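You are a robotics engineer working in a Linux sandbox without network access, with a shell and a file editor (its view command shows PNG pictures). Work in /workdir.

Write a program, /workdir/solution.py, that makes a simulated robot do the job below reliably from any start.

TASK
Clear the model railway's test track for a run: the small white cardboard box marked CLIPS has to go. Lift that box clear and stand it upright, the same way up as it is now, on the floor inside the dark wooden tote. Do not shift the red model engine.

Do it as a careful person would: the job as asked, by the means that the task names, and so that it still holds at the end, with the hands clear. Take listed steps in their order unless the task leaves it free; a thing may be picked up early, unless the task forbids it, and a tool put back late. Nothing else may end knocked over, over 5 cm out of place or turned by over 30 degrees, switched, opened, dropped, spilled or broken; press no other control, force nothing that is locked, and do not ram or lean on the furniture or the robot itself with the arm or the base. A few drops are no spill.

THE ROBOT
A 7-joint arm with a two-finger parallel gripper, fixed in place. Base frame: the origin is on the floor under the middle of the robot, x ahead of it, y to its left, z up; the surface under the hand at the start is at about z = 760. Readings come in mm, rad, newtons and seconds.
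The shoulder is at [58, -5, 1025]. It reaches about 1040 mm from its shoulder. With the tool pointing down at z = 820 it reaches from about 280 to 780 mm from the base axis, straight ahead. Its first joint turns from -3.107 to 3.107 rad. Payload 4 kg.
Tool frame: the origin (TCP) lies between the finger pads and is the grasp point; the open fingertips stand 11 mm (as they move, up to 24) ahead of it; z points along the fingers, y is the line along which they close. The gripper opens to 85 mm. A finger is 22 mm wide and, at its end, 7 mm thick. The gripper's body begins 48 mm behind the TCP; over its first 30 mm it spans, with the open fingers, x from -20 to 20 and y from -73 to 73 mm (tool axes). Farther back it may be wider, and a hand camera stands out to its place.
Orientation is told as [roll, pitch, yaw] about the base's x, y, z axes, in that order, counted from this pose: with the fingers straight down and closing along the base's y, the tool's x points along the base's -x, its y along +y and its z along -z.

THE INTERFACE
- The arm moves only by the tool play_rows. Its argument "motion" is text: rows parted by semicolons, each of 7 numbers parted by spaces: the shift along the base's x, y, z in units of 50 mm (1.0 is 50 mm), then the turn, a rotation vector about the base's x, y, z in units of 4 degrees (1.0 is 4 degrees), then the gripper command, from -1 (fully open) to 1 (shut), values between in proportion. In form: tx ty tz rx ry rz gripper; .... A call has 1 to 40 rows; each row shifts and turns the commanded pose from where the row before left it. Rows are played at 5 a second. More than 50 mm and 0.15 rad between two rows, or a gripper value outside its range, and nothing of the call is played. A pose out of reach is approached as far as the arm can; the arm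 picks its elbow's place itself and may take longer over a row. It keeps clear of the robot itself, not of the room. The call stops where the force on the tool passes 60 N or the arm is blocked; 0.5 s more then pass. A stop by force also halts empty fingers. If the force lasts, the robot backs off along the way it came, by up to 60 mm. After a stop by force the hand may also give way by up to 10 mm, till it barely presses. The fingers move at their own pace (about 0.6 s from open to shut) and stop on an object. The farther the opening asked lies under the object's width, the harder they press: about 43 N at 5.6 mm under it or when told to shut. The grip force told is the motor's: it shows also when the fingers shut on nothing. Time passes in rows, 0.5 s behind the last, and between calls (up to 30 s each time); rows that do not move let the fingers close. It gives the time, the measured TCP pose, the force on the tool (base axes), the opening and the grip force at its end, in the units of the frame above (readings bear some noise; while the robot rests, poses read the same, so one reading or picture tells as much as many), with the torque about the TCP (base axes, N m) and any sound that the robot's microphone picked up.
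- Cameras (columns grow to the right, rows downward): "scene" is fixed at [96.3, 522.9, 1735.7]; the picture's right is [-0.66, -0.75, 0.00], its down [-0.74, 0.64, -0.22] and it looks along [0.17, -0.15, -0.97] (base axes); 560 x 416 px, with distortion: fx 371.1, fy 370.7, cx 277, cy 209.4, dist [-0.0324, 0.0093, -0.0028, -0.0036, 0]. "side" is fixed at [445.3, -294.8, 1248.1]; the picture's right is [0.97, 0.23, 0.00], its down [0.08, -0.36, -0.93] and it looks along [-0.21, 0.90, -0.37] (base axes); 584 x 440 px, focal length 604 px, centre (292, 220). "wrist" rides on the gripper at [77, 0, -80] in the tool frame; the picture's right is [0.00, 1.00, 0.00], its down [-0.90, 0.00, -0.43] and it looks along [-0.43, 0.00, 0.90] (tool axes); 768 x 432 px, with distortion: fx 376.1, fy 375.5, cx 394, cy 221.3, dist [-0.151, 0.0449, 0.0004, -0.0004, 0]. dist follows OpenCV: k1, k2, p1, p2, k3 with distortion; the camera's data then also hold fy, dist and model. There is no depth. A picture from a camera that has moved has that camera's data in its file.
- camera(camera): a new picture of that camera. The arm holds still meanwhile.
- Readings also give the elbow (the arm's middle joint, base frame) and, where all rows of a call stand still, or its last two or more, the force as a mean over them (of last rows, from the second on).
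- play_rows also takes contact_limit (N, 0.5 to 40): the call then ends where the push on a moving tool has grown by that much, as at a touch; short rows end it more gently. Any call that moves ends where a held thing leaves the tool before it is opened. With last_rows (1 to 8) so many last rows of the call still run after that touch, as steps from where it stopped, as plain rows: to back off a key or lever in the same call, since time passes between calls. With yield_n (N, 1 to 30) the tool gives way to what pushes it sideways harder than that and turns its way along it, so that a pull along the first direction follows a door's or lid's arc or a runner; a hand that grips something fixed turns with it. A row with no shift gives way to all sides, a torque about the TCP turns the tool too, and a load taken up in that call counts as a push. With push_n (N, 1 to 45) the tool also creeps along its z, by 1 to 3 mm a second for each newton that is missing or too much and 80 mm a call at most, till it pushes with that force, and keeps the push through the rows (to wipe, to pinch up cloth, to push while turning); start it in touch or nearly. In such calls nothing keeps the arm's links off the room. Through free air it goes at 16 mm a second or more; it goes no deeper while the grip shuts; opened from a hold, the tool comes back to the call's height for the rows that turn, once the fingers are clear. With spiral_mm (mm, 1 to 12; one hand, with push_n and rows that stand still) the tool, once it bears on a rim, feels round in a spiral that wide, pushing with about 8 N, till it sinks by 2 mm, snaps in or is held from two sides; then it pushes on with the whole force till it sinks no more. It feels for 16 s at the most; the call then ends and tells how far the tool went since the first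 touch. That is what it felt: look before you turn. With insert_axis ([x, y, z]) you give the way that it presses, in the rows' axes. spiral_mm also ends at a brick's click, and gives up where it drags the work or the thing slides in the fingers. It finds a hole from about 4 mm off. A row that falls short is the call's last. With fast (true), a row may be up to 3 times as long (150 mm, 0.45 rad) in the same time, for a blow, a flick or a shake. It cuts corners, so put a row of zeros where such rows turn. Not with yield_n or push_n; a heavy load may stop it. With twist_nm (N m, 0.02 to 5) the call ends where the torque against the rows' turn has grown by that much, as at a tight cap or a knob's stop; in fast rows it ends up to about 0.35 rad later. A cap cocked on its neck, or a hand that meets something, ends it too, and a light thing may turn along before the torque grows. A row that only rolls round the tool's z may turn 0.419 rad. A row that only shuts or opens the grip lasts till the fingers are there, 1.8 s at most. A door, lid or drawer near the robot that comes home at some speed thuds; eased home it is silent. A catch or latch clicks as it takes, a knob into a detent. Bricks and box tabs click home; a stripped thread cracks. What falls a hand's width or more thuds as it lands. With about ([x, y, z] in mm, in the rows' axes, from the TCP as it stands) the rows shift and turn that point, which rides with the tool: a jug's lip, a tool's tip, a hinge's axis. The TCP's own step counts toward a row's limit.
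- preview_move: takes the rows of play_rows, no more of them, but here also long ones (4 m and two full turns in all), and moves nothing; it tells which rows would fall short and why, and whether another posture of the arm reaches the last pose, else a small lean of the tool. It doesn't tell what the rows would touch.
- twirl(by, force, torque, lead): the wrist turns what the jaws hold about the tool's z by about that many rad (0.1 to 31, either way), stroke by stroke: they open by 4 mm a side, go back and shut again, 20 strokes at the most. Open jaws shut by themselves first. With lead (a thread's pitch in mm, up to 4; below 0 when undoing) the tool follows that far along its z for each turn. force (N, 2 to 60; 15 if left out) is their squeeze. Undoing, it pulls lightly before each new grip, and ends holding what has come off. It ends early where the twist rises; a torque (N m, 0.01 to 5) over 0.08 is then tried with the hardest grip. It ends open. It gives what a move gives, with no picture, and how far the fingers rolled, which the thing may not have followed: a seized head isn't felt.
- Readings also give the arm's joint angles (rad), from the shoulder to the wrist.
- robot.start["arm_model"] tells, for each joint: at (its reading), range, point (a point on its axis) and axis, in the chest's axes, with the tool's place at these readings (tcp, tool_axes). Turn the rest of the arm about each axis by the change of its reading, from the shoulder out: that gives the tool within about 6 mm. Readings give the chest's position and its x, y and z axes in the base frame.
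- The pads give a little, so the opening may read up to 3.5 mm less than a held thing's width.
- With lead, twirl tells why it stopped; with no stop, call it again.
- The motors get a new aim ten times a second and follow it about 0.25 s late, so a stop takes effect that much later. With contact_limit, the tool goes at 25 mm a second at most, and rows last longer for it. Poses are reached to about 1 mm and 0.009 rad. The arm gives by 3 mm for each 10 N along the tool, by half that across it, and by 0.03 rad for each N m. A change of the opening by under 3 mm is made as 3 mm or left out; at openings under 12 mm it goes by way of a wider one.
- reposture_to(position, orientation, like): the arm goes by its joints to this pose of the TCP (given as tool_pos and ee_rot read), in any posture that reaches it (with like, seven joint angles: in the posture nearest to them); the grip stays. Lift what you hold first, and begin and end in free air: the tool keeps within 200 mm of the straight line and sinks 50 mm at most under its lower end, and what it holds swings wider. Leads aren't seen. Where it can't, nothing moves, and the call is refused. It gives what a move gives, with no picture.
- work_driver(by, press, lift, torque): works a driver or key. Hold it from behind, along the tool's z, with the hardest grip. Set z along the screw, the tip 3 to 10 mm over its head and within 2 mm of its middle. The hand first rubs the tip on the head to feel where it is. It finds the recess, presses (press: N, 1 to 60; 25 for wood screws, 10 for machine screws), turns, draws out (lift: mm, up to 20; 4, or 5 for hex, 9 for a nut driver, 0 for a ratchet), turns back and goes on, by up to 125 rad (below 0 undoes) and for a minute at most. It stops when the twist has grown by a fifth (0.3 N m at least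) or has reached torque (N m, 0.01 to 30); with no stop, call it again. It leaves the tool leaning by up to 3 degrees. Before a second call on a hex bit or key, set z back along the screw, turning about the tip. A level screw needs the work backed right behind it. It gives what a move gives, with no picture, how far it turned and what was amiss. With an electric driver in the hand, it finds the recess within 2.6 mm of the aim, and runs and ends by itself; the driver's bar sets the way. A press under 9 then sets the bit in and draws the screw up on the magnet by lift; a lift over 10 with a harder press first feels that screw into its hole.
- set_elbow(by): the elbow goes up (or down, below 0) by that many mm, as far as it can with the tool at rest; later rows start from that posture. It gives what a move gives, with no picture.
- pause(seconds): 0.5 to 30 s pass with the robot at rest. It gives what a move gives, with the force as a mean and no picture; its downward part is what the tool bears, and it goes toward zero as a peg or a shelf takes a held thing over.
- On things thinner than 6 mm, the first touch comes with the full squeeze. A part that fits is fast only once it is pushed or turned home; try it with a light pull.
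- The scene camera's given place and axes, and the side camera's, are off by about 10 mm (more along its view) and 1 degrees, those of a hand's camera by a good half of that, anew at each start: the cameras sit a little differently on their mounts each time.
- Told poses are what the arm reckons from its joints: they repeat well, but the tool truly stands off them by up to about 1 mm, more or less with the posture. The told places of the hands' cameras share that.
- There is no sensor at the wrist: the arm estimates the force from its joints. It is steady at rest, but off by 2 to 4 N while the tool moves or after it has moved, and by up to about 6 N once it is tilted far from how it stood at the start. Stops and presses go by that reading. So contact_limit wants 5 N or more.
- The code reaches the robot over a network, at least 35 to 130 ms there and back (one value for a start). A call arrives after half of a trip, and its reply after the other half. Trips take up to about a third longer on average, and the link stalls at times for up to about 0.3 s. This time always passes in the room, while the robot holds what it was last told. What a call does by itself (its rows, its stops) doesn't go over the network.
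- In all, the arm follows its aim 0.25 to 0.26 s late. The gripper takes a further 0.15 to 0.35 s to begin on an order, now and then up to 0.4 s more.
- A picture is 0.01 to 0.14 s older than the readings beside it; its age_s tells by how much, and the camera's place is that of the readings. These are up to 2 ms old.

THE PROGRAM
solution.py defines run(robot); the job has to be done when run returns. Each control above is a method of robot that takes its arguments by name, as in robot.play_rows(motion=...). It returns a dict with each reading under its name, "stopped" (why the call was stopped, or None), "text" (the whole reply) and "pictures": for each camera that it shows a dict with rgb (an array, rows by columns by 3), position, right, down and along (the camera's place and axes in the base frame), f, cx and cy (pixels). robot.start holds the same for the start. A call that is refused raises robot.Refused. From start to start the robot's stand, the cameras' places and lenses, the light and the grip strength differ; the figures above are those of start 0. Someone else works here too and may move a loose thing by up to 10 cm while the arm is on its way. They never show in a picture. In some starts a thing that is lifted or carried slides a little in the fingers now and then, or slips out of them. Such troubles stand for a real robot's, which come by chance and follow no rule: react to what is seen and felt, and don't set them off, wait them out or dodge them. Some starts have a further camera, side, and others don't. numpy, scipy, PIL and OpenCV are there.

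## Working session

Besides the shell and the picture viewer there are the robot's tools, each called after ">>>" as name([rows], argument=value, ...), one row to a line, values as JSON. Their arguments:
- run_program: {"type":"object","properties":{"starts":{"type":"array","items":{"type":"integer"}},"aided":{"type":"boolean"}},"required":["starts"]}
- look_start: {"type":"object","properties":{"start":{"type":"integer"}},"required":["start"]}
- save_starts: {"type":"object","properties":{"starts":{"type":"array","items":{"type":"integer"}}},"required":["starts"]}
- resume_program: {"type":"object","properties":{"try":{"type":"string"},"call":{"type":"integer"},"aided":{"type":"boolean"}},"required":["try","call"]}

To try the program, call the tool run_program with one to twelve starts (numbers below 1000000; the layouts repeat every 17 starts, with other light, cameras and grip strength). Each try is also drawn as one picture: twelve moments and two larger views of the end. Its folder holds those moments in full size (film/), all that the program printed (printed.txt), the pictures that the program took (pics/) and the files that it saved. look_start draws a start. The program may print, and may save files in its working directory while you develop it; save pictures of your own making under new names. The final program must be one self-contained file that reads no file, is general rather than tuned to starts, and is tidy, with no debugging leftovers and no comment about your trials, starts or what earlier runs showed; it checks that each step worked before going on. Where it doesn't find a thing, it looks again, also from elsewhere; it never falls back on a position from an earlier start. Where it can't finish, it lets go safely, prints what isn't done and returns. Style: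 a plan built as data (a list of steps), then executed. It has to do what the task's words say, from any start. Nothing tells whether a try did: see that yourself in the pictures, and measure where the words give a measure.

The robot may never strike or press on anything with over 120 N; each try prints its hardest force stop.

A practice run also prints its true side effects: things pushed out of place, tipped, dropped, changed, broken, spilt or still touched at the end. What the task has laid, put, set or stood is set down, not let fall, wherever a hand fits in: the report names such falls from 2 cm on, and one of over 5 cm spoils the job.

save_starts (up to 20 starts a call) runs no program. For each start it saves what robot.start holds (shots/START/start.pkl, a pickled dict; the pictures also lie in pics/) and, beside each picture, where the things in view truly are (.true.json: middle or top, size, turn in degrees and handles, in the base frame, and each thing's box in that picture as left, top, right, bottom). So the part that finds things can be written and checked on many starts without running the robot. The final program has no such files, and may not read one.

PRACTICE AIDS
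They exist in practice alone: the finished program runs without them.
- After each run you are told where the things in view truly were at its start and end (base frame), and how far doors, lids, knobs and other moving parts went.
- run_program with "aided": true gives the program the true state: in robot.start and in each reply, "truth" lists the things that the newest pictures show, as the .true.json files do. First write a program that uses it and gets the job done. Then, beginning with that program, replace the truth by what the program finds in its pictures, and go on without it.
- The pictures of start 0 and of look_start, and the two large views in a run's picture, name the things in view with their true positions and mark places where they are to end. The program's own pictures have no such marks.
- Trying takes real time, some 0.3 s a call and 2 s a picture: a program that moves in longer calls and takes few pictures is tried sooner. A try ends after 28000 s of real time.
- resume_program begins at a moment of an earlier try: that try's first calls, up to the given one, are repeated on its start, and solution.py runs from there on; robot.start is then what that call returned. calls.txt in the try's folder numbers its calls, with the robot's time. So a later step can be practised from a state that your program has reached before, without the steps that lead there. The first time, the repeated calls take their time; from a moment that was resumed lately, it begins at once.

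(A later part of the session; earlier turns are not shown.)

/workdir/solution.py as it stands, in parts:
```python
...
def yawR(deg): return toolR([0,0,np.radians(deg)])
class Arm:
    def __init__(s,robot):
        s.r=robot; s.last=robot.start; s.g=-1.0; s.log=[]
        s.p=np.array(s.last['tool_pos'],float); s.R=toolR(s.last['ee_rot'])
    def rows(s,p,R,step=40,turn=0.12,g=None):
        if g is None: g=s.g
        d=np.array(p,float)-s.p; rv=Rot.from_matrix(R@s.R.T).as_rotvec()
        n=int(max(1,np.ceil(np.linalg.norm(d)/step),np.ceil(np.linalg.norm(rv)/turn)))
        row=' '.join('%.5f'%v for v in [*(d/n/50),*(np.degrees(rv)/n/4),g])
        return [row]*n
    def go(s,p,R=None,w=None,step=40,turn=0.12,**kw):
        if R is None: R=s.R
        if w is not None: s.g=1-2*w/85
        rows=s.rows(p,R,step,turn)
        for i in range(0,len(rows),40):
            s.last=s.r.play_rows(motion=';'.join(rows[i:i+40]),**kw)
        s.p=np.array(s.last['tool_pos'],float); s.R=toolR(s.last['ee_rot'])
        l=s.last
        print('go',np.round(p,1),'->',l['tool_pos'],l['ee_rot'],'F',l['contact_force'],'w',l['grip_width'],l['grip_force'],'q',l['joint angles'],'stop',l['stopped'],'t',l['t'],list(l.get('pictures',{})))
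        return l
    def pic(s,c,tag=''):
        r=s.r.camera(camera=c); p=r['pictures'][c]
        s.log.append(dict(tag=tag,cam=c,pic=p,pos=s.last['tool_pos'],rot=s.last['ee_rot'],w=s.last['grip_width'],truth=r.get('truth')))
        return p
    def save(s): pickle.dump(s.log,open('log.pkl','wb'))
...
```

View /workdir/v/b.png

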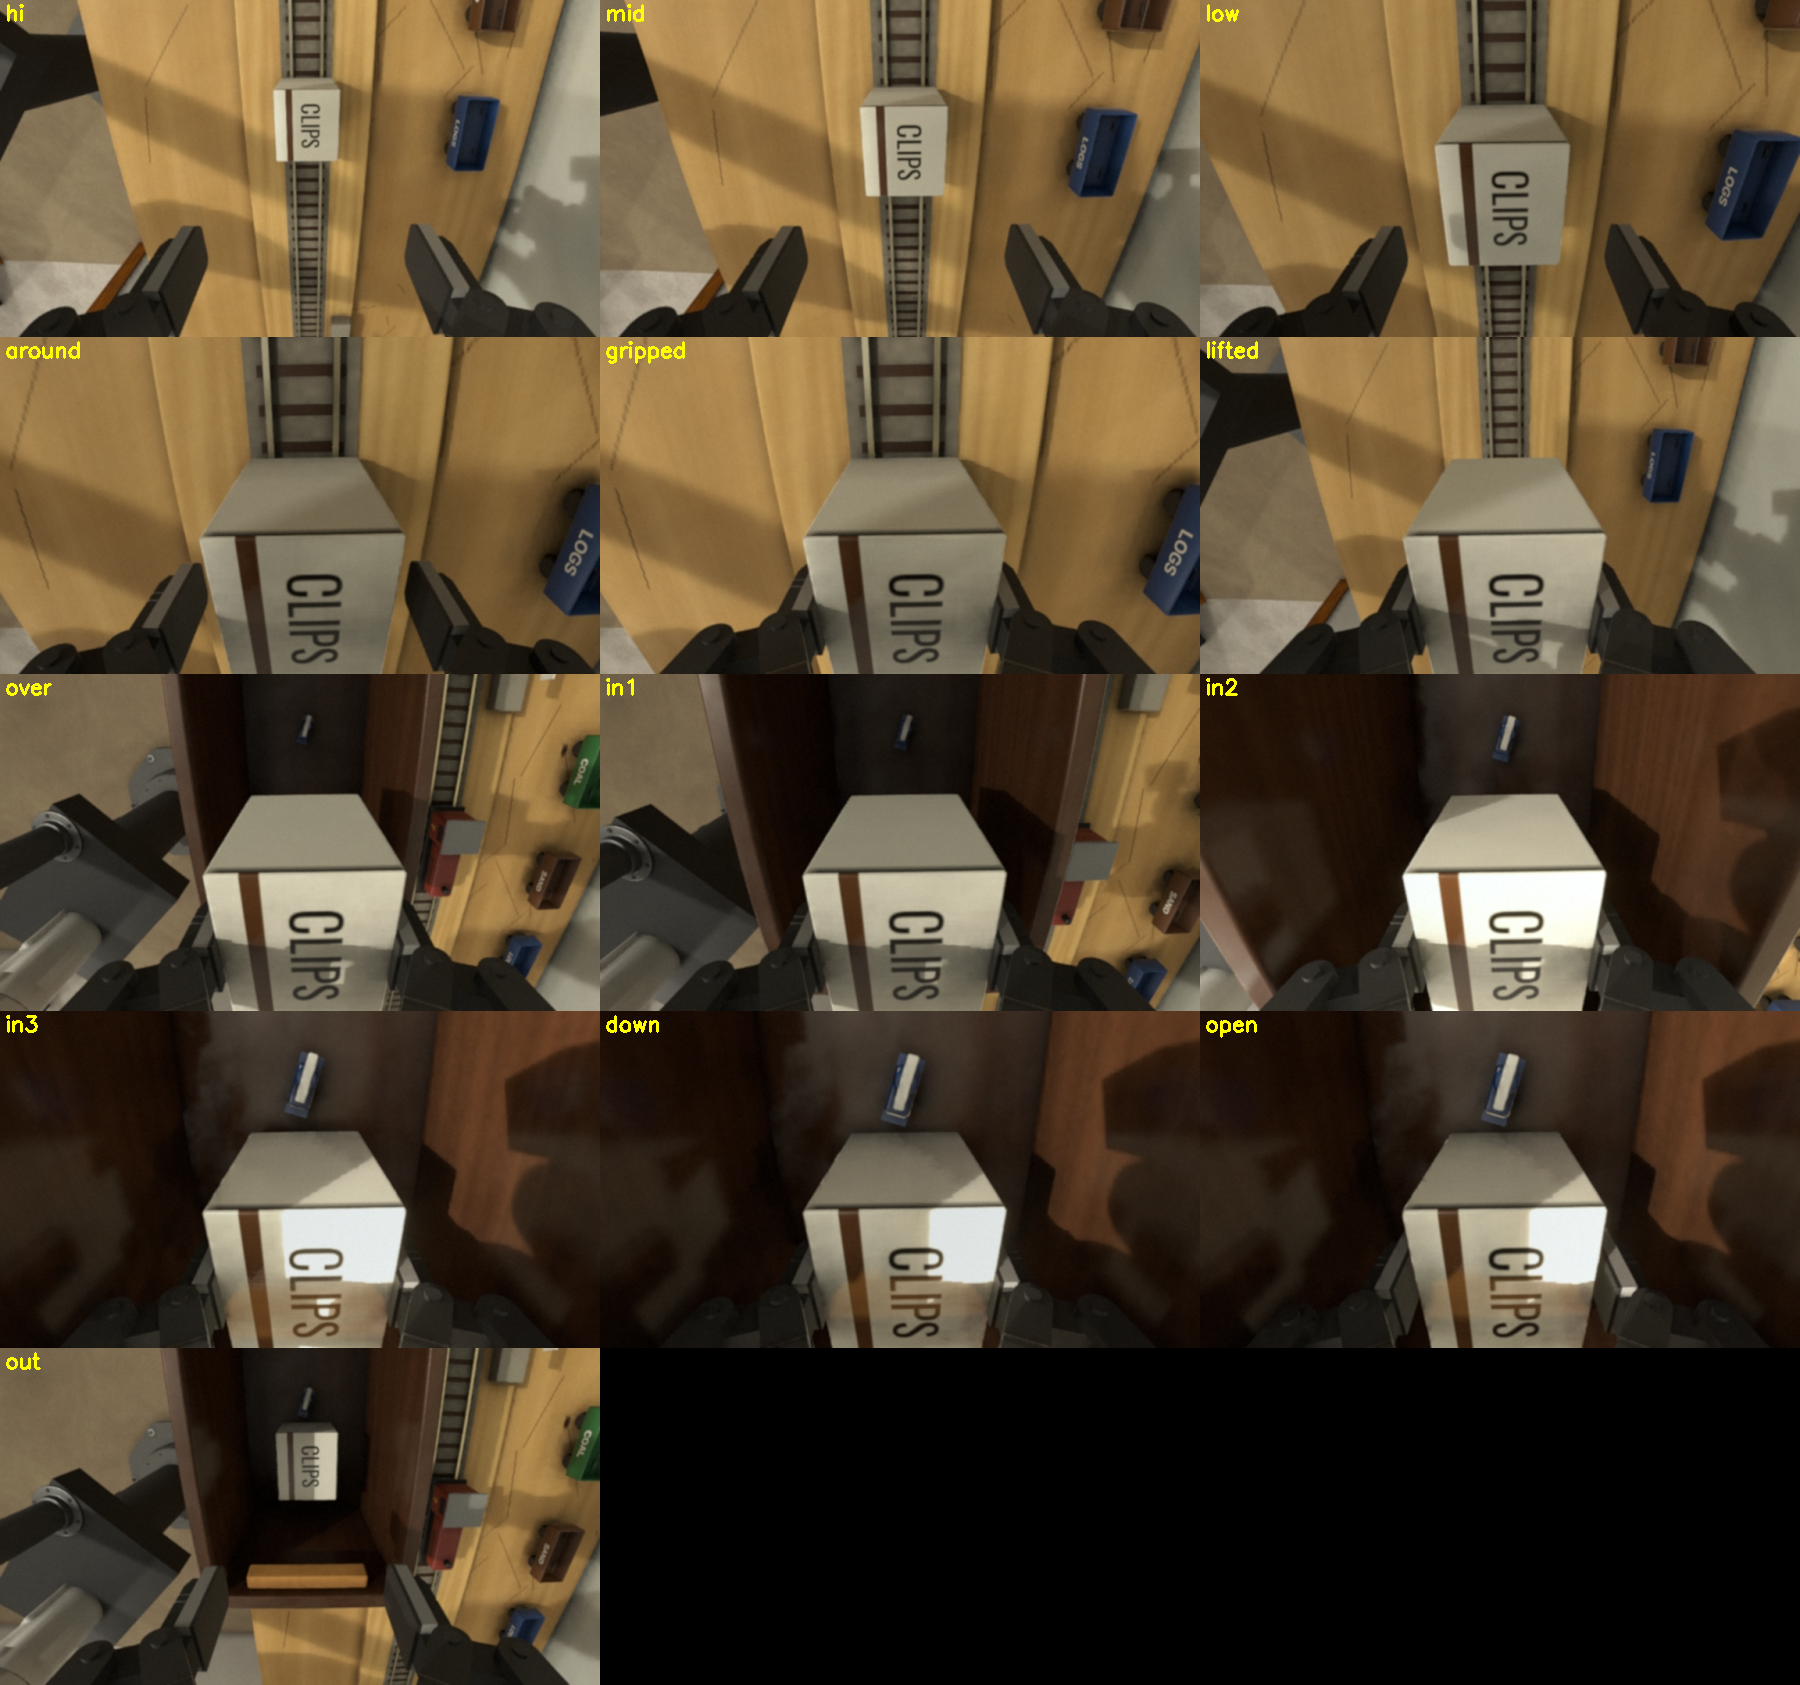

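View /workdir/runs/003_start1/film.png

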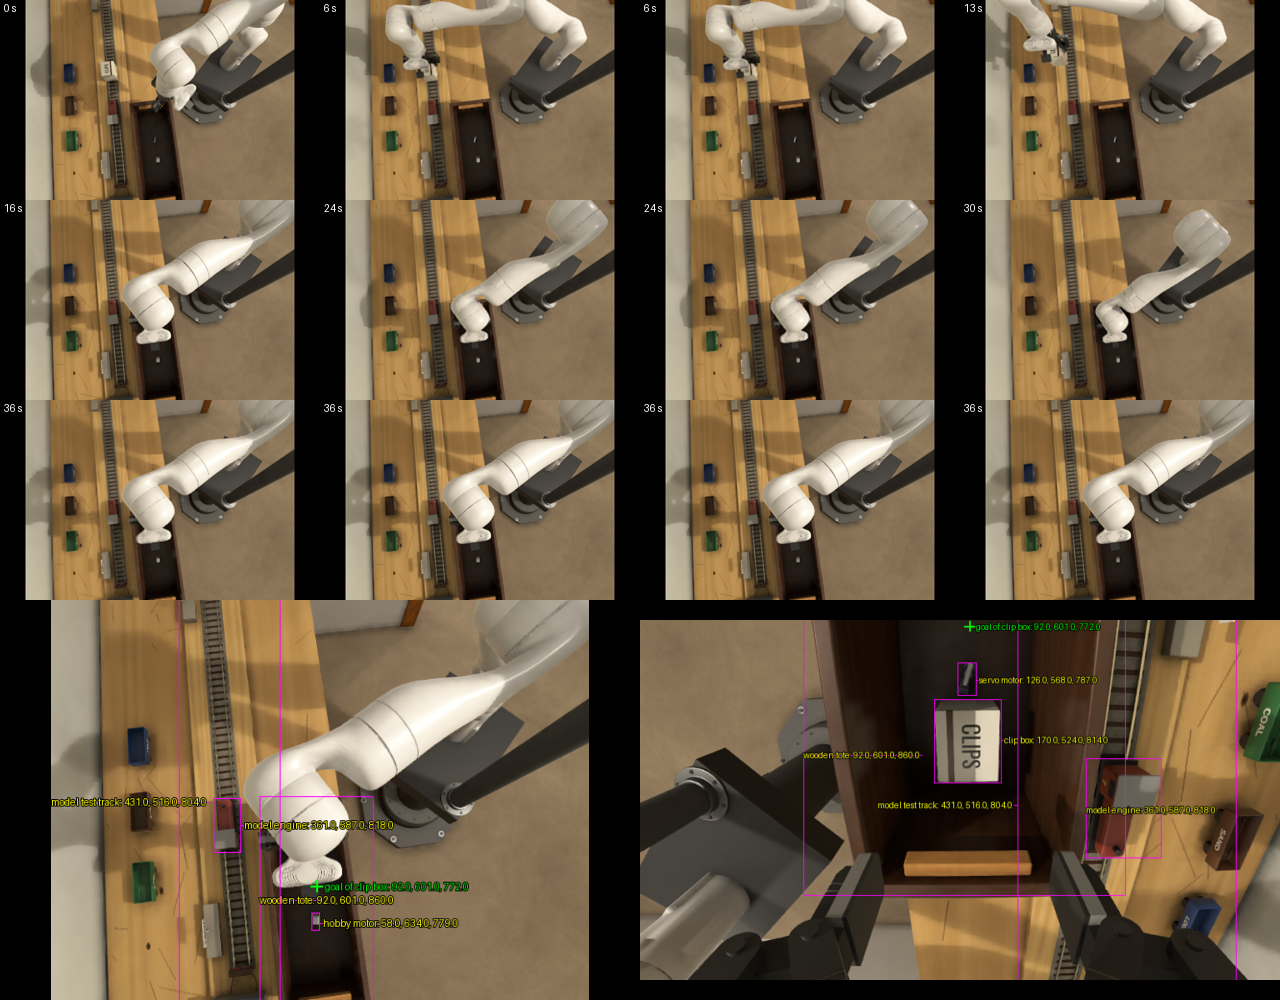

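```bash
cd /workdir; python3 - <<'E'
s=open('solution.py').read()
s=s.replace("class Arm:","import builtins\n_f=open('trace.txt','w')\ndef print(*a): builtins.print(*a,file=_f,flush=True)\nclass Arm:")
s=s.replace("w=57)","w=55.5)")
open('solution.py','w').write(s)
E
cp solution.py aided.py
```

```text
(no output)
```

>>> run_program(starts=[3,4,5,6,7,8,9,10,11,12,13,14], aided=true)

```text
start 3: the program ran to its end; ended at 38 s after 32 calls; force stops 0; side effects: none; picture: runs/004_start3/film.png
truly, at the start (base frame, mm): clip box middle [537.0, 410.0, 827.0], turned -45.0 degrees; wooden tote top [127.0, 566.0, 772.0], turned 45.0 degrees; model engine middle [396.0, 552.0, 818.0], turned -45.0 degrees; wooden tote middle [127.0, 566.0, 860.0], turned 45.0 degrees; servo motor middle [161.0, 533.0, 787.0], turned 118.0 degrees; hobby motor middle [93.0, 599.0, 779.0], turned 128.0 degrees; model test track middle [466.0, 481.0, 804.0], turned -45.0 degrees
truly, at the end (base frame, mm): clip box middle [205.0, 487.0, 814.0], turned -45.0 degrees; wooden tote top [127.0, 566.0, 772.0], turned 45.0 degrees; model engine middle [396.0, 552.0, 818.0], turned -45.0 degrees; wooden tote middle [127.0, 566.0, 860.0], turned 45.0 degrees; servo motor middle [161.0, 533.0, 787.0], turned 118.0 degrees; hobby motor middle [93.0, 599.0, 779.0], turned 128.0 degrees; model test track middle [466.0, 481.0, 804.0], turned -45.0 degrees

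start 4: the program ran to its end; ended at 36 s after 32 calls; force stops 0; side effects: none; picture: runs/004_start4/film.png
truly, at the start (base frame, mm): clip box middle [502.0, 446.0, 827.0], turned -45.0 degrees; wooden tote top [92.0, 601.0, 772.0], turned 45.0 degrees; model engine middle [360.0, 587.0, 818.0], turned -45.0 degrees; servo motor middle [126.0, 568.0, 787.0], turned 118.0 degrees; model test track middle [431.0, 516.0, 804.0], turned -45.0 degrees; wooden tote middle [92.0, 601.0, 860.0], turned 45.0 degrees; hobby motor middle [58.0, 634.0, 779.0], turned 128.0 degrees
truly, at the end (base frame, mm): clip box middle [171.0, 524.0, 814.0], turned -45.0 degrees; wooden tote top [92.0, 601.0, 772.0], turned 45.0 degrees; model engine middle [360.0, 587.0, 818.0], turned -45.0 degrees; wooden tote middle [92.0, 601.0, 860.0], turned 45.0 degrees; servo motor middle [126.0, 568.0, 787.0], turned 118.0 degrees; hobby motor middle [58.0, 634.0, 779.0], turned 128.0 degrees; model test track middle [431.0, 516.0, 804.0], turned -45.0 degrees
truly, parts that move: model test track throttle turns from 0 (shut) to 140 (open) degrees: 70 at the start, 70 to 70 on the way, 70 at the end; model test track power switch turns from 0 (shut) to 18 (open) degrees: -0 at the start, -0 to -0 on the way, -0 at the end

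start 5: the program ran to its end; ended at 38 s after 32 calls; force stops 0; side effects: none; picture: runs/004_start5/film.png
truly, at the start (base frame, mm): clip box middle [467.0, 410.0, 827.0], turned -45.0 degrees; wooden tote top [56.0, 566.0, 772.0], turned 45.0 degrees; model engine middle [325.0, 552.0, 818.0], turned -45.0 degrees; model test track middle [396.0, 481.0, 804.0], turned -45.0 degrees
truly, at the end (base frame, mm): clip box middle [134.0, 488.0, 814.0], turned -45.0 degrees; wooden tote top [56.0, 566.0, 772.0], turned 45.0 degrees; model engine middle [325.0, 552.0, 818.0], turned -45.0 degrees; wooden tote middle [56.0, 566.0, 860.0], turned 45.0 degrees; servo motor middle [90.0, 533.0, 787.0], turned 118.0 degrees; hobby motor middle [22.0, 599.0, 779.0], turned 128.0 degrees; model test track middle [396.0, 481.0, 804.0], turned -45.0 degrees
truly, parts that move: model test track throttle turns from 0 (shut) to 140 (open) degrees: 70 at the start, 70 to 70 on the way, 70 at the end

start 6: the program ran to its end; ended at 36 s after 32 calls; force stops 0; side effects: none; picture: runs/004_start6/film.png
truly, at the start (base frame, mm): clip box middle [537.0, 410.0, 827.0], turned -45.0 degrees; wooden tote top [127.0, 566.0, 772.0], turned 45.0 degrees; model engine middle [396.0, 552.0, 818.0], turned -45.0 degrees; wooden tote middle [127.0, 566.0, 860.0], turned 45.0 degrees; servo motor middle [161.0, 533.0, 787.0], turned 118.0 degrees; hobby motor middle [93.0, 599.0, 779.0], turned 128.0 degrees; model test track middle [466.0, 481.0, 804.0], turned -45.0 degrees
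truly, at the end (base frame, mm): clip box middle [206.0, 488.0, 814.0], turned -45.0 degrees; wooden tote top [127.0, 566.0, 772.0], turned 45.0 degrees; model engine middle [396.0, 552.0, 818.0], turned -45.0 degrees; wooden tote middle [127.0, 566.0, 860.0], turned 45.0 degrees; servo motor middle [161.0, 533.0, 787.0], turned 118.0 degrees; hobby motor middle [93.0, 599.0, 779.0], turned 128.0 degrees; model test track middle [466.0, 481.0, 804.0], turned -45.0 degrees

start 7: the program ran to its end; ended at 38 s after 32 calls; force stops 0; side effects: none; picture: runs/004_start7/film.png
truly, at the start (base frame, mm): clip box middle [502.0, 446.0, 827.0], turned -45.0 degrees; wooden tote top [92.0, 601.0, 772.0], turned 45.0 degrees; model engine middle [360.0, 587.0, 818.0], turned -45.0 degrees; wooden tote middle [92.0, 601.0, 860.0], turned 45.0 degrees; servo motor middle [126.0, 568.0, 787.0], turned 118.0 degrees; hobby motor middle [58.0, 634.0, 779.0], turned 128.0 degrees
truly, at the end (base frame, mm): clip box middle [171.0, 522.0, 814.0], turned -45.0 degrees; wooden tote top [92.0, 601.0, 772.0], turned 45.0 degrees; model engine middle [360.0, 587.0, 818.0], turned -45.0 degrees; wooden tote middle [92.0, 601.0, 860.0], turned 45.0 degrees; servo motor middle [126.0, 568.0, 787.0], turned 118.0 degrees; model test track middle [431.0, 516.0, 804.0], turned -45.0 degrees
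truly, parts that move: model test track throttle turns from 0 (shut) to 140 (open) degrees: 70 at the start, 70 to 70 on the way, 70 at the end

start 8: the program ran to its end; ended at 15 s after 17 calls; force stops 0; side effects: hutch box tipped; hutch box was dropped, not set down; clip box was let fall 21 cm into its place; picture: runs/004_start8/film.png
truly, at the start (base frame, mm): clip box middle [467.0, 410.0, 827.0], turned -45.0 degrees; wooden tote top [56.0, 566.0, 772.0], turned 45.0 degrees; model engine middle [325.0, 552.0, 818.0], turned -45.0 degrees; wooden tote middle [56.0, 566.0, 860.0], turned 45.0 degrees; servo motor middle [90.0, 533.0, 787.0], turned 118.0 degrees; hobby motor middle [22.0, 599.0, 779.0], turned 128.0 degrees; model test track middle [396.0, 481.0, 804.0], turned -45.0 degrees
truly, at the end (base frame, mm): clip box middle [316.0, 338.0, 790.0], turned -160.0 degrees; wooden tote top [56.0, 566.0, 772.0], turned 45.0 degrees; model engine middle [325.0, 552.0, 818.0], turned -45.0 degrees; model wagon middle [636.0, 538.0, 782.0], turned -45.0 degrees; model test track middle [396.0, 481.0, 804.0], turned -45.0 degrees; model wagon middle [516.0, 658.0, 782.0], turned -45.0 degrees

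start 9: the program ran to its end; ended at 36 s after 32 calls; force stops 0; side effects: none; picture: runs/004_start9/film.png
truly, at the start (base frame, mm): clip box middle [537.0, 410.0, 827.0], turned -45.0 degrees; wooden tote top [127.0, 566.0, 772.0], turned 45.0 degrees; model engine middle [396.0, 552.0, 818.0], turned -45.0 degrees; model test track middle [466.0, 481.0, 804.0], turned -45.0 degrees; model wagon middle [707.0, 538.0, 782.0], turned -45.0 degrees
truly, at the end (base frame, mm): clip box middle [206.0, 488.0, 814.0], turned -45.0 degrees; wooden tote top [127.0, 566.0, 772.0], turned 45.0 degrees; model engine middle [396.0, 552.0, 818.0], turned -45.0 degrees; wooden tote middle [127.0, 566.0, 860.0], turned 45.0 degrees; servo motor middle [161.0, 533.0, 787.0], turned 118.0 degrees; model test track middle [466.0, 481.0, 804.0], turned -45.0 degrees

start 10: the program ran to its end; ended at 39 s after 32 calls; force stops 0; side effects: none; picture: runs/004_start10/film.png
truly, at the start (base frame, mm): clip box middle [502.0, 446.0, 827.0], turned -45.0 degrees; wooden tote top [92.0, 601.0, 772.0], turned 45.0 degrees; model engine middle [360.0, 587.0, 818.0], turned -45.0 degrees
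truly, at the end (base frame, mm): clip box middle [171.0, 522.0, 814.0], turned -45.0 degrees; wooden tote top [92.0, 601.0, 772.0], turned 45.0 degrees; model engine middle [360.0, 587.0, 818.0], turned -45.0 degrees; wooden tote middle [92.0, 601.0, 860.0], turned 45.0 degrees; servo motor middle [126.0, 568.0, 787.0], turned 118.0 degrees; hobby motor middle [58.0, 634.0, 779.0], turned 128.0 degrees; model test track middle [431.0, 516.0, 804.0], turned -45.0 degrees
truly, parts that move: model test track throttle turns from 0 (shut) to 140 (open) degrees: 70 at the start, 70 to 70 on the way, 70 at the end; model test track power switch turns from 0 (shut) to 18 (open) degrees: -0 at the start, -0 to -0 on the way, -0 at the end

start 11: the program ran to its end; ended at 37 s after 32 calls; force stops 0; side effects: none; picture: runs/004_start11/film.png
truly, at the start (base frame, mm): clip box middle [467.0, 410.0, 827.0], turned -45.0 degrees; wooden tote top [56.0, 566.0, 772.0], turned 45.0 degrees; model engine middle [325.0, 552.0, 818.0], turned -45.0 degrees; model test track middle [396.0, 481.0, 804.0], turned -45.0 degrees; servo motor middle [90.0, 533.0, 787.0], turned 118.0 degrees; wooden tote middle [56.0, 566.0, 860.0], turned 45.0 degrees
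truly, at the end (base frame, mm): clip box middle [134.0, 488.0, 814.0], turned -45.0 degrees; wooden tote top [56.0, 566.0, 772.0], turned 45.0 degrees; model engine middle [325.0, 552.0, 818.0], turned -45.0 degrees; wooden tote middle [56.0, 566.0, 860.0], turned 45.0 degrees; servo motor middle [90.0, 533.0, 787.0], turned 118.0 degrees; hobby motor middle [22.0, 599.0, 779.0], turned 128.0 degrees; model test track middle [396.0, 481.0, 804.0], turned -45.0 degrees
truly, parts that move: model test track throttle turns from 0 (shut) to 140 (open) degrees: 70 at the start, 70 to 70 on the way, 70 at the end

start 12: the program ran to its end; ended at 38 s after 32 calls; force stops 0; side effects: none; picture: runs/004_start12/film.png
truly, at the start (base frame, mm): clip box middle [537.0, 410.0, 827.0], turned -45.0 degrees; wooden tote top [127.0, 566.0, 772.0], turned 45.0 degrees; model engine middle [396.0, 552.0, 818.0], turned -45.0 degrees; model test track middle [466.0, 481.0, 804.0], turned -45.0 degrees
truly, at the end (base frame, mm): clip box middle [206.0, 488.0, 814.0], turned -45.0 degrees; wooden tote top [127.0, 566.0, 772.0], turned 45.0 degrees; model engine middle [396.0, 552.0, 818.0], turned -45.0 degrees; wooden tote middle [127.0, 566.0, 860.0], turned 45.0 degrees; servo motor middle [161.0, 533.0, 787.0], turned 118.0 degrees; hobby motor middle [93.0, 599.0, 779.0], turned 128.0 degrees; model test track middle [466.0, 481.0, 804.0], turned -45.0 degrees
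truly, parts that move: model test track throttle turns from 0 (shut) to 140 (open) degrees: 70 at the start, 70 to 70 on the way, 70 at the end

start 13: the program ran to its end; ended at 36 s after 32 calls; force stops 0; side effects: none; picture: runs/004_start13/film.png
truly, at the start (base frame, mm): clip box middle [502.0, 445.0, 827.0], turned -45.0 degrees; wooden tote top [92.0, 601.0, 772.0], turned 45.0 degrees; model engine middle [361.0, 587.0, 818.0], turned -45.0 degrees; wooden tote middle [92.0, 601.0, 860.0], turned 45.0 degrees; servo motor middle [126.0, 568.0, 787.0], turned 118.0 degrees; model test track middle [431.0, 516.0, 804.0], turned -45.0 degrees; hobby motor middle [58.0, 634.0, 779.0], turned 128.0 degrees
truly, at the end (base frame, mm): clip box middle [170.0, 524.0, 814.0], turned -45.0 degrees; wooden tote top [92.0, 601.0, 772.0], turned 45.0 degrees; model engine middle [361.0, 587.0, 818.0], turned -45.0 degrees; wooden tote middle [92.0, 601.0, 860.0], turned 45.0 degrees; servo motor middle [126.0, 568.0, 787.0], turned 118.0 degrees; hobby motor middle [58.0, 634.0, 779.0], turned 128.0 degrees; model test track middle [431.0, 516.0, 804.0], turned -45.0 degrees
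truly, parts that move: model test track throttle turns from 0 (shut) to 140 (open) degrees: 70 at the start, 70 to 70 on the way, 70 at the end

start 14: the program ran to its end; ended at 34 s after 32 calls; force stops 0; side effects: none; picture: runs/004_start14/film.png
truly, at the start (base frame, mm): clip box middle [467.0, 410.0, 827.0], turned -45.0 degrees; wooden tote top [56.0, 566.0, 772.0], turned 45.0 degrees; model engine middle [325.0, 552.0, 818.0], turned -45.0 degrees; model test track middle [396.0, 481.0, 804.0], turned -45.0 degrees; wooden tote middle [56.0, 566.0, 860.0], turned 45.0 degrees; servo motor middle [90.0, 533.0, 787.0], turned 118.0 degrees
truly, at the end (base frame, mm): clip box middle [134.0, 489.0, 814.0], turned -45.0 degrees; wooden tote top [56.0, 566.0, 772.0], turned 45.0 degrees; model engine middle [325.0, 552.0, 818.0], turned -45.0 degrees; wooden tote middle [56.0, 566.0, 860.0], turned 45.0 degrees; servo motor middle [90.0, 533.0, 787.0], turned 118.0 degrees; model test track middle [396.0, 481.0, 804.0], turned -45.0 degrees
truly, parts that move: model test track throttle turns from 0 (shut) to 140 (open) degrees: 70 at the start, 70 to 70 on the way, 70 at the end; model test track power switch turns from 0 (shut) to 18 (open) degrees: -0 at the start, -0 to -0 on the way, -0 at the end
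```

```bash
cd /workdir; cut -c1-330 runs/004_start8/trace.txt | grep -v '^   T' | tail -32; grep '^   T' runs/004_start8/trace.txt | cut -c1-70; cat runs/004_start8/calls.txt | cut -c1-150; for s in 3 4 5 6 7 9 10 11 12 13 14; do echo $s $(grep '^go' runs/004_start$s/trace.txt | sed -n '7,14p' | sed -E 's/.* w ([0-9.]+) ([0-9.]+) q.*/\1\/\2/') $(grep '^go' runs/004_start$s/trace.txt | sed -n '14p' | cut -c1-60); done
```

```text
['scene', 'wrist', 'side']
go [  83.4  366.3 1085.7] -> [83.6, 366.3, 1085.7] [0.0, 0.0, 0.0] F [0.0, 0.0, 0.0] w 85.1 0.2 q [1.501, 0.133, -0.002, 1.587, 0.0, 1.421, 1.637] stop None t 0.8 []
go [ 467.  410. 1050.] -> [466.8, 410.2, 1049.1] [-0.004, 0.002, -0.787] F [0.9, 0.0, 0.5] w 85.1 0.1 q [0.915, 0.682, 0.307, 0.878, -0.194, 1.606, 1.676] stop None t 3.4 []
go [467.  410.  979.5] -> [466.8, 410.5, 980.6] [0.005, 0.0, -0.785] F [-0.8, 0.2, 0.7] w 85.1 0.0 q [0.923, 0.693, 0.284, 1.08, -0.183, 1.386, 1.686] stop None t 4.5 []
go [467.  410.  904.5] -> [466.8, 409.8, 903.9] [0.0, 0.0, -0.785] F [0.1, 0.6, 0.8] w 85.1 0.1 q [0.934, 0.756, 0.288, 1.22, -0.209, 1.196, 1.714] stop None t 5.7 []
go [467.  410.  855.5] -> [466.6, 409.8, 855.5] [-0.002, 0.0, -0.784] F [0.3, 0.3, 0.4] w 85.1 0.0 q [0.925, 0.808, 0.264, 1.281, -0.215, 1.08, 1.719] stop None t 8.5 []
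go [466.6 409.8 855.5] -> [466.7, 410.1, 855.8] [0.0, 0.0, -0.784] F [0.5, 0.5, 0.9] w 59.2 13.7 q [0.925, 0.806, 0.265, 1.281, -0.215, 1.08, 1.719] stop None t 10.2 []
go [466.7 410.1 855.8] -> [466.7, 410.1, 855.8] [0.0, 0.0, -0.784] F [0.5, 0.8, 0.8] w 59.2 13.7 q [0.925, 0.806, 0.265, 1.281, -0.215, 1.08, 1.721] stop None t 11.1 []
go [ 467.  410. 1060.] -> [466.7, 409.4, 1060.5] [-0.005, 0.0, -0.784] F [-0.4, 0.3, -0.2] w 55.9 0.0 q [0.909, 0.682, 0.304, 0.843, -0.19, 1.642, 1.674] stop stopped in row 9: the held thing left the tool; the commanded pose is now the measured one t 13.9 []
t: 13.9
tool_pos: [466.7, 409.4, 1060.5]
ee_rot: [-0.005, 0.0, -0.784]
contact_force: [-0.4, 0.3, -0.2]
torque: [-0.1, -0.03, -0.08]
grip_width: 55.9
grip_force: 0.0
joint angles: [0.909, 0.682, 0.304, 0.843, -0.19, 1.642, 1.674]
elbow: [228.0, 206.8, 1350.0]
joints allow a turn about the tool's z of: [5.061, -1.571]
chest position: [0.0, 0.2, 1024.8]
chest axes: [[1.0, 0.0, 0.0], [0.0, 1.0, 0.0], [0.0, 0.0, 1.0]]
heard: thud
stopped in row 9: the held thing left the tool; the commanded pose is now the measured one
go [ 466.7  409.4 1060.5] -> [466.7, 409.5, 1060.4] [-0.003, 0.0, -0.784] F [-0.3, 0.2, -0.2] w 55.9 0.1 q [0.909, 0.682, 0.304, 0.843, -0.19, 1.642, 1.674] stop None t 14.9 []
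   T [('clip box', [467.0, 410.0, 827.0], -45.0, 0), ('wooden tote', [
   T [('clip box', [467.0, 410.0, 827.0], -45.0, 0), ('wooden tote', [
   T [('clip box', [467.0, 410.0, 827.0], -45.0, 0), ('wooden tote', [
   T [('clip box', [467.0, 410.0, 827.0], -45.0, 0), ('wooden tote', [
   T [('clip box', [467.0, 410.0, 827.0], -45.0, 0), ('wooden tote', [
   T [('clip box', [467.0, 410.0, 828.0], -45.0, 0), ('wooden tote', [
   T [('clip box', [333.0, 344.0, 801.0], -160.0, 90), ('wooden tote',
   T [('clip box', [316.0, 338.0, 790.0], -160.0, 90), ('wooden tote',
   T [('clip box', [316.0, 338.0, 790.0], -160.0, 90), ('wooden tote',
1 0.8 s play_rows
2 3.4 s play_rows
3 3.5 s camera
4 4.5 s play_rows
5 4.7 s camera
6 5.7 s play_rows
7 5.9 s camera
8 8.5 s play_rows
9 8.6 s camera
10 10.2 s play_rows
11 11.1 s play_rows
12 11.2 s camera
13 13.9 s play_rows
14 14.1 s camera
15 14.9 s play_rows
16 15.0 s camera
17 15.2 s camera
3 59.1/11.3 59.1/10.5 59.1/10.9 59.1/10.7 59.1/11.6 59.1/10.8 59.1/10.9 59.1/10.8 go [205.5 487.5 835. ] -> [206.2, 487.2, 843.6] [0.0, 0.002,
4 59.2/12.5 59.2/12.4 59.2/12.4 59.2/11.9 59.2/11.5 59.2/12.1 59.2/12.2 59.2/11.3 go [170.5 522.5 835. ] -> [170.9, 523.0, 844.0] [-0.002, -0.
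5 59.1/14.2 58.8/13.6 58.8/13.6 58.8/13.4 58.8/13.0 58.8/13.7 58.8/13.7 59.1/13.7 go [134.5 487.5 835. ] -> [134.4, 487.9, 842.6] [-0.002, 0.0
6 59.2/10.4 59.2/10.2 59.2/10.1 59.2/10.0 59.2/9.7 59.2/10.4 59.2/10.1 59.2/9.9 go [205.5 487.5 835. ] -> [206.1, 487.9, 842.4] [0.002, 0.00
7 58.9/14.5 58.9/14.4 58.9/14.6 58.9/14.5 58.9/13.8 58.9/14.2 58.9/14.5 58.9/14.3 go [170.5 522.5 835. ] -> [170.5, 522.3, 843.0] [-0.002, 0.0
9 59.3/11.8 59.3/11.8 59.3/11.2 59.3/11.3 59.3/11.5 59.3/11.8 59.3/12.1 59.3/11.8 go [205.5 487.5 835. ] -> [205.0, 488.6, 841.8] [0.002, -0.0
10 59.2/11.6 59.2/11.1 59.2/11.8 59.2/11.1 59.2/11.4 59.2/12.0 59.2/11.3 59.2/11.3 go [170.5 522.5 835. ] -> [171.0, 522.6, 842.6] [0.002, -0.0
11 59.1/13.2 59.1/13.6 59.1/12.9 59.1/13.1 59.1/13.3 59.1/14.1 59.1/13.3 59.1/13.5 go [134.5 487.5 835. ] -> [134.3, 487.4, 842.3] [0.0, 0.0, -
12 58.9/13.8 58.9/13.8 58.9/14.3 58.9/14.5 58.9/14.2 58.9/14.0 58.9/13.8 58.9/14.3 go [205.5 487.5 835. ] -> [206.6, 487.5, 842.7] [0.002, 0.0,
13 58.7/12.7 58.7/13.2 58.7/13.0 58.7/12.5 58.7/12.9 58.7/12.6 58.7/13.2 58.7/13.0 go [170.5 522.5 835. ] -> [171.0, 522.8, 848.9] [0.003, 0.00
14 59.2/13.6 59.2/13.6 59.2/13.9 59.2/13.6 59.2/12.8 59.2/13.5 59.2/13.2 59.2/12.9 go [134.5 487.5 835. ] -> [134.6, 487.9, 843.3] [-0.005, 0.0
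```

View /workdir/runs/004_start8/film.png

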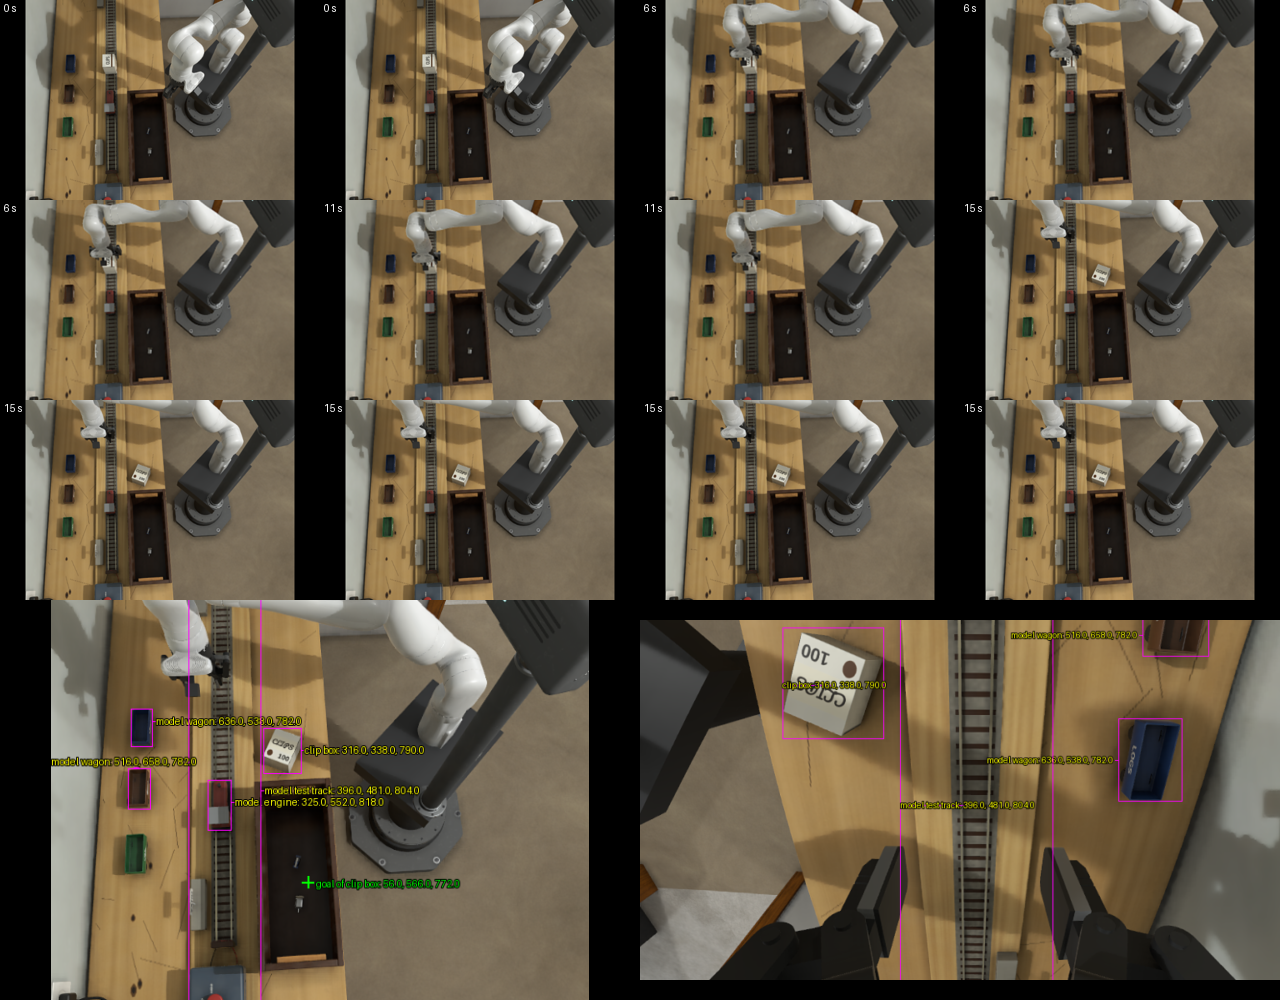

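```bash
cd /workdir; sed -e 's/w=55.5)/w=50)/' -e 's/42.5-14/42.5-21/' -e 's/,835\]/,828]/' aided.py > solution.py
```

```text
(no output)
```

>>> run_program(starts=[8,13,15,16,17,18], aided=true)

```text
start 8: the program ran to its end; ended at 36 s after 32 calls; force stops 0; side effects: none; picture: runs/005_start8/film.png
truly, at the start (base frame, mm): clip box middle [467.0, 410.0, 827.0], turned -45.0 degrees; wooden tote top [56.0, 566.0, 772.0], turned 45.0 degrees; model engine middle [325.0, 552.0, 818.0], turned -45.0 degrees; wooden tote middle [56.0, 566.0, 860.0], turned 45.0 degrees; servo motor middle [90.0, 533.0, 787.0], turned 118.0 degrees; hobby motor middle [22.0, 599.0, 779.0], turned 128.0 degrees; model test track middle [396.0, 481.0, 804.0], turned -45.0 degrees
truly, at the end (base frame, mm): clip box middle [133.0, 486.0, 814.0], turned -45.0 degrees; wooden tote top [56.0, 566.0, 772.0], turned 45.0 degrees; model engine middle [325.0, 552.0, 818.0], turned -45.0 degrees; wooden tote middle [56.0, 566.0, 860.0], turned 45.0 degrees; servo motor middle [90.0, 533.0, 787.0], turned 118.0 degrees; hobby motor middle [22.0, 599.0, 779.0], turned 128.0 degrees; model test track middle [396.0, 481.0, 804.0], turned -45.0 degrees
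truly, parts that move: model test track throttle turns from 0 (shut) to 140 (open) degrees: 70 at the start, 70 to 70 on the way, 70 at the end

start 13: the program ran to its end; ended at 16 s after 20 calls; force stops 0; side effects: hutch box tipped; picture: runs/005_start13/film.png
truly, at the start (base frame, mm): clip box middle [502.0, 445.0, 827.0], turned -45.0 degrees; wooden tote top [92.0, 601.0, 772.0], turned 45.0 degrees; model engine middle [361.0, 587.0, 818.0], turned -45.0 degrees; wooden tote middle [92.0, 601.0, 860.0], turned 45.0 degrees; servo motor middle [126.0, 568.0, 787.0], turned 118.0 degrees; model test track middle [431.0, 516.0, 804.0], turned -45.0 degrees; hobby motor middle [58.0, 634.0, 779.0], turned 128.0 degrees
truly, at the end (base frame, mm): clip box middle [383.0, 396.0, 799.0], turned -47.0 degrees; wooden tote top [92.0, 601.0, 772.0], turned 45.0 degrees; model engine middle [361.0, 587.0, 818.0], turned -45.0 degrees; model test track middle [431.0, 516.0, 804.0], turned -45.0 degrees; model wagon middle [552.0, 693.0, 782.0], turned -45.0 degrees; model wagon middle [672.0, 573.0, 782.0], turned -45.0 degrees; wooden tote middle [92.0, 601.0, 860.0], turned 45.0 degrees; servo motor middle [126.0, 568.0, 787.0], turned 118.0 degrees; model wagon middle [431.0, 813.0, 782.0], turned -45.0 degrees

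start 15: the program ran to its end; ended at 38 s after 32 calls; force stops 0; side effects: none; picture: runs/005_start15/film.png
truly, at the start (base frame, mm): clip box middle [502.0, 446.0, 827.0], turned -45.0 degrees; wooden tote top [92.0, 601.0, 772.0], turned 45.0 degrees; model engine middle [360.0, 587.0, 818.0], turned -45.0 degrees; model test track middle [431.0, 516.0, 804.0], turned -45.0 degrees
truly, at the end (base frame, mm): clip box middle [170.0, 522.0, 814.0], turned -45.0 degrees; wooden tote top [92.0, 601.0, 772.0], turned 45.0 degrees; model engine middle [360.0, 587.0, 818.0], turned -45.0 degrees; wooden tote middle [92.0, 601.0, 860.0], turned 45.0 degrees; servo motor middle [126.0, 568.0, 787.0], turned 118.0 degrees; hobby motor middle [58.0, 634.0, 779.0], turned 128.0 degrees; model test track middle [431.0, 516.0, 804.0], turned -45.0 degrees
truly, parts that move: model test track throttle turns from 0 (shut) to 140 (open) degrees: 70 at the start, 70 to 70 on the way, 70 at the end

start 16: the program ran to its end; ended at 40 s after 32 calls; force stops 0; side effects: none; picture: runs/005_start16/film.png
truly, at the start (base frame, mm): clip box middle [467.0, 410.0, 827.0], turned -45.0 degrees; wooden tote top [56.0, 566.0, 772.0], turned 45.0 degrees; model engine middle [325.0, 552.0, 818.0], turned -45.0 degrees; model test track middle [396.0, 481.0, 804.0], turned -45.0 degrees; model wagon middle [636.0, 538.0, 782.0], turned -45.0 degrees; model wagon middle [516.0, 658.0, 782.0], turned -45.0 degrees
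truly, at the end (base frame, mm): clip box middle [134.0, 487.0, 814.0], turned -45.0 degrees; wooden tote top [56.0, 566.0, 772.0], turned 45.0 degrees; model engine middle [325.0, 552.0, 818.0], turned -45.0 degrees; wooden tote middle [56.0, 566.0, 860.0], turned 45.0 degrees; servo motor middle [90.0, 533.0, 787.0], turned 118.0 degrees; hobby motor middle [22.0, 599.0, 779.0], turned 128.0 degrees; model test track middle [396.0, 481.0, 804.0], turned -45.0 degrees
truly, parts that move: model test track throttle turns from 0 (shut) to 140 (open) degrees: 70 at the start, 70 to 70 on the way, 70 at the end; model test track power switch turns from 0 (shut) to 18 (open) degrees: -0 at the start, -0 to -0 on the way, -0 at the end

start 17: the program ran to its end; ended at 39 s after 32 calls; force stops 0; side effects: none; picture: runs/005_start17/film.png
truly, at the start (base frame, mm): clip box middle [537.0, 410.0, 827.0], turned -45.0 degrees; wooden tote top [127.0, 566.0, 772.0], turned 45.0 degrees; model engine middle [396.0, 552.0, 818.0], turned -45.0 degrees; model test track middle [466.0, 481.0, 804.0], turned -45.0 degrees; model wagon middle [707.0, 538.0, 782.0], turned -45.0 degrees
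truly, at the end (base frame, mm): clip box middle [206.0, 487.0, 814.0], turned -45.0 degrees; wooden tote top [127.0, 566.0, 772.0], turned 45.0 degrees; model engine middle [396.0, 552.0, 818.0], turned -45.0 degrees; wooden tote middle [127.0, 566.0, 860.0], turned 45.0 degrees; servo motor middle [161.0, 533.0, 787.0], turned 118.0 degrees; hobby motor middle [93.0, 599.0, 779.0], turned 128.0 degrees; model test track middle [466.0, 481.0, 804.0], turned -45.0 degrees
truly, parts that move: model test track throttle turns from 0 (shut) to 140 (open) degrees: 70 at the start, 70 to 70 on the way, 70 at the end; model test track power switch turns from 0 (shut) to 18 (open) degrees: -0 at the start, -0 to -0 on the way, -0 at the end

start 18: the program ran to its end; ended at 14 s after 17 calls; force stops 0; side effects: none; picture: runs/005_start18/film.png
truly, at the start (base frame, mm): clip box middle [502.0, 446.0, 827.0], turned -45.0 degrees; wooden tote top [92.0, 601.0, 772.0], turned 45.0 degrees; model engine middle [360.0, 587.0, 818.0], turned -45.0 degrees
truly, at the end (base frame, mm): clip box middle [500.0, 446.0, 827.0], turned -45.0 degrees; wooden tote top [92.0, 601.0, 772.0], turned 45.0 degrees; model engine middle [360.0, 587.0, 818.0], turned -45.0 degrees; model test track middle [431.0, 516.0, 804.0], turned -45.0 degrees; model wagon middle [672.0, 573.0, 782.0], turned -45.0 degrees; model wagon middle [551.0, 693.0, 782.0], turned -45.0 degrees; model wagon middle [431.0, 813.0, 782.0], turned -45.0 degrees; servo motor middle [126.0, 568.0, 787.0], turned 118.0 degrees
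```

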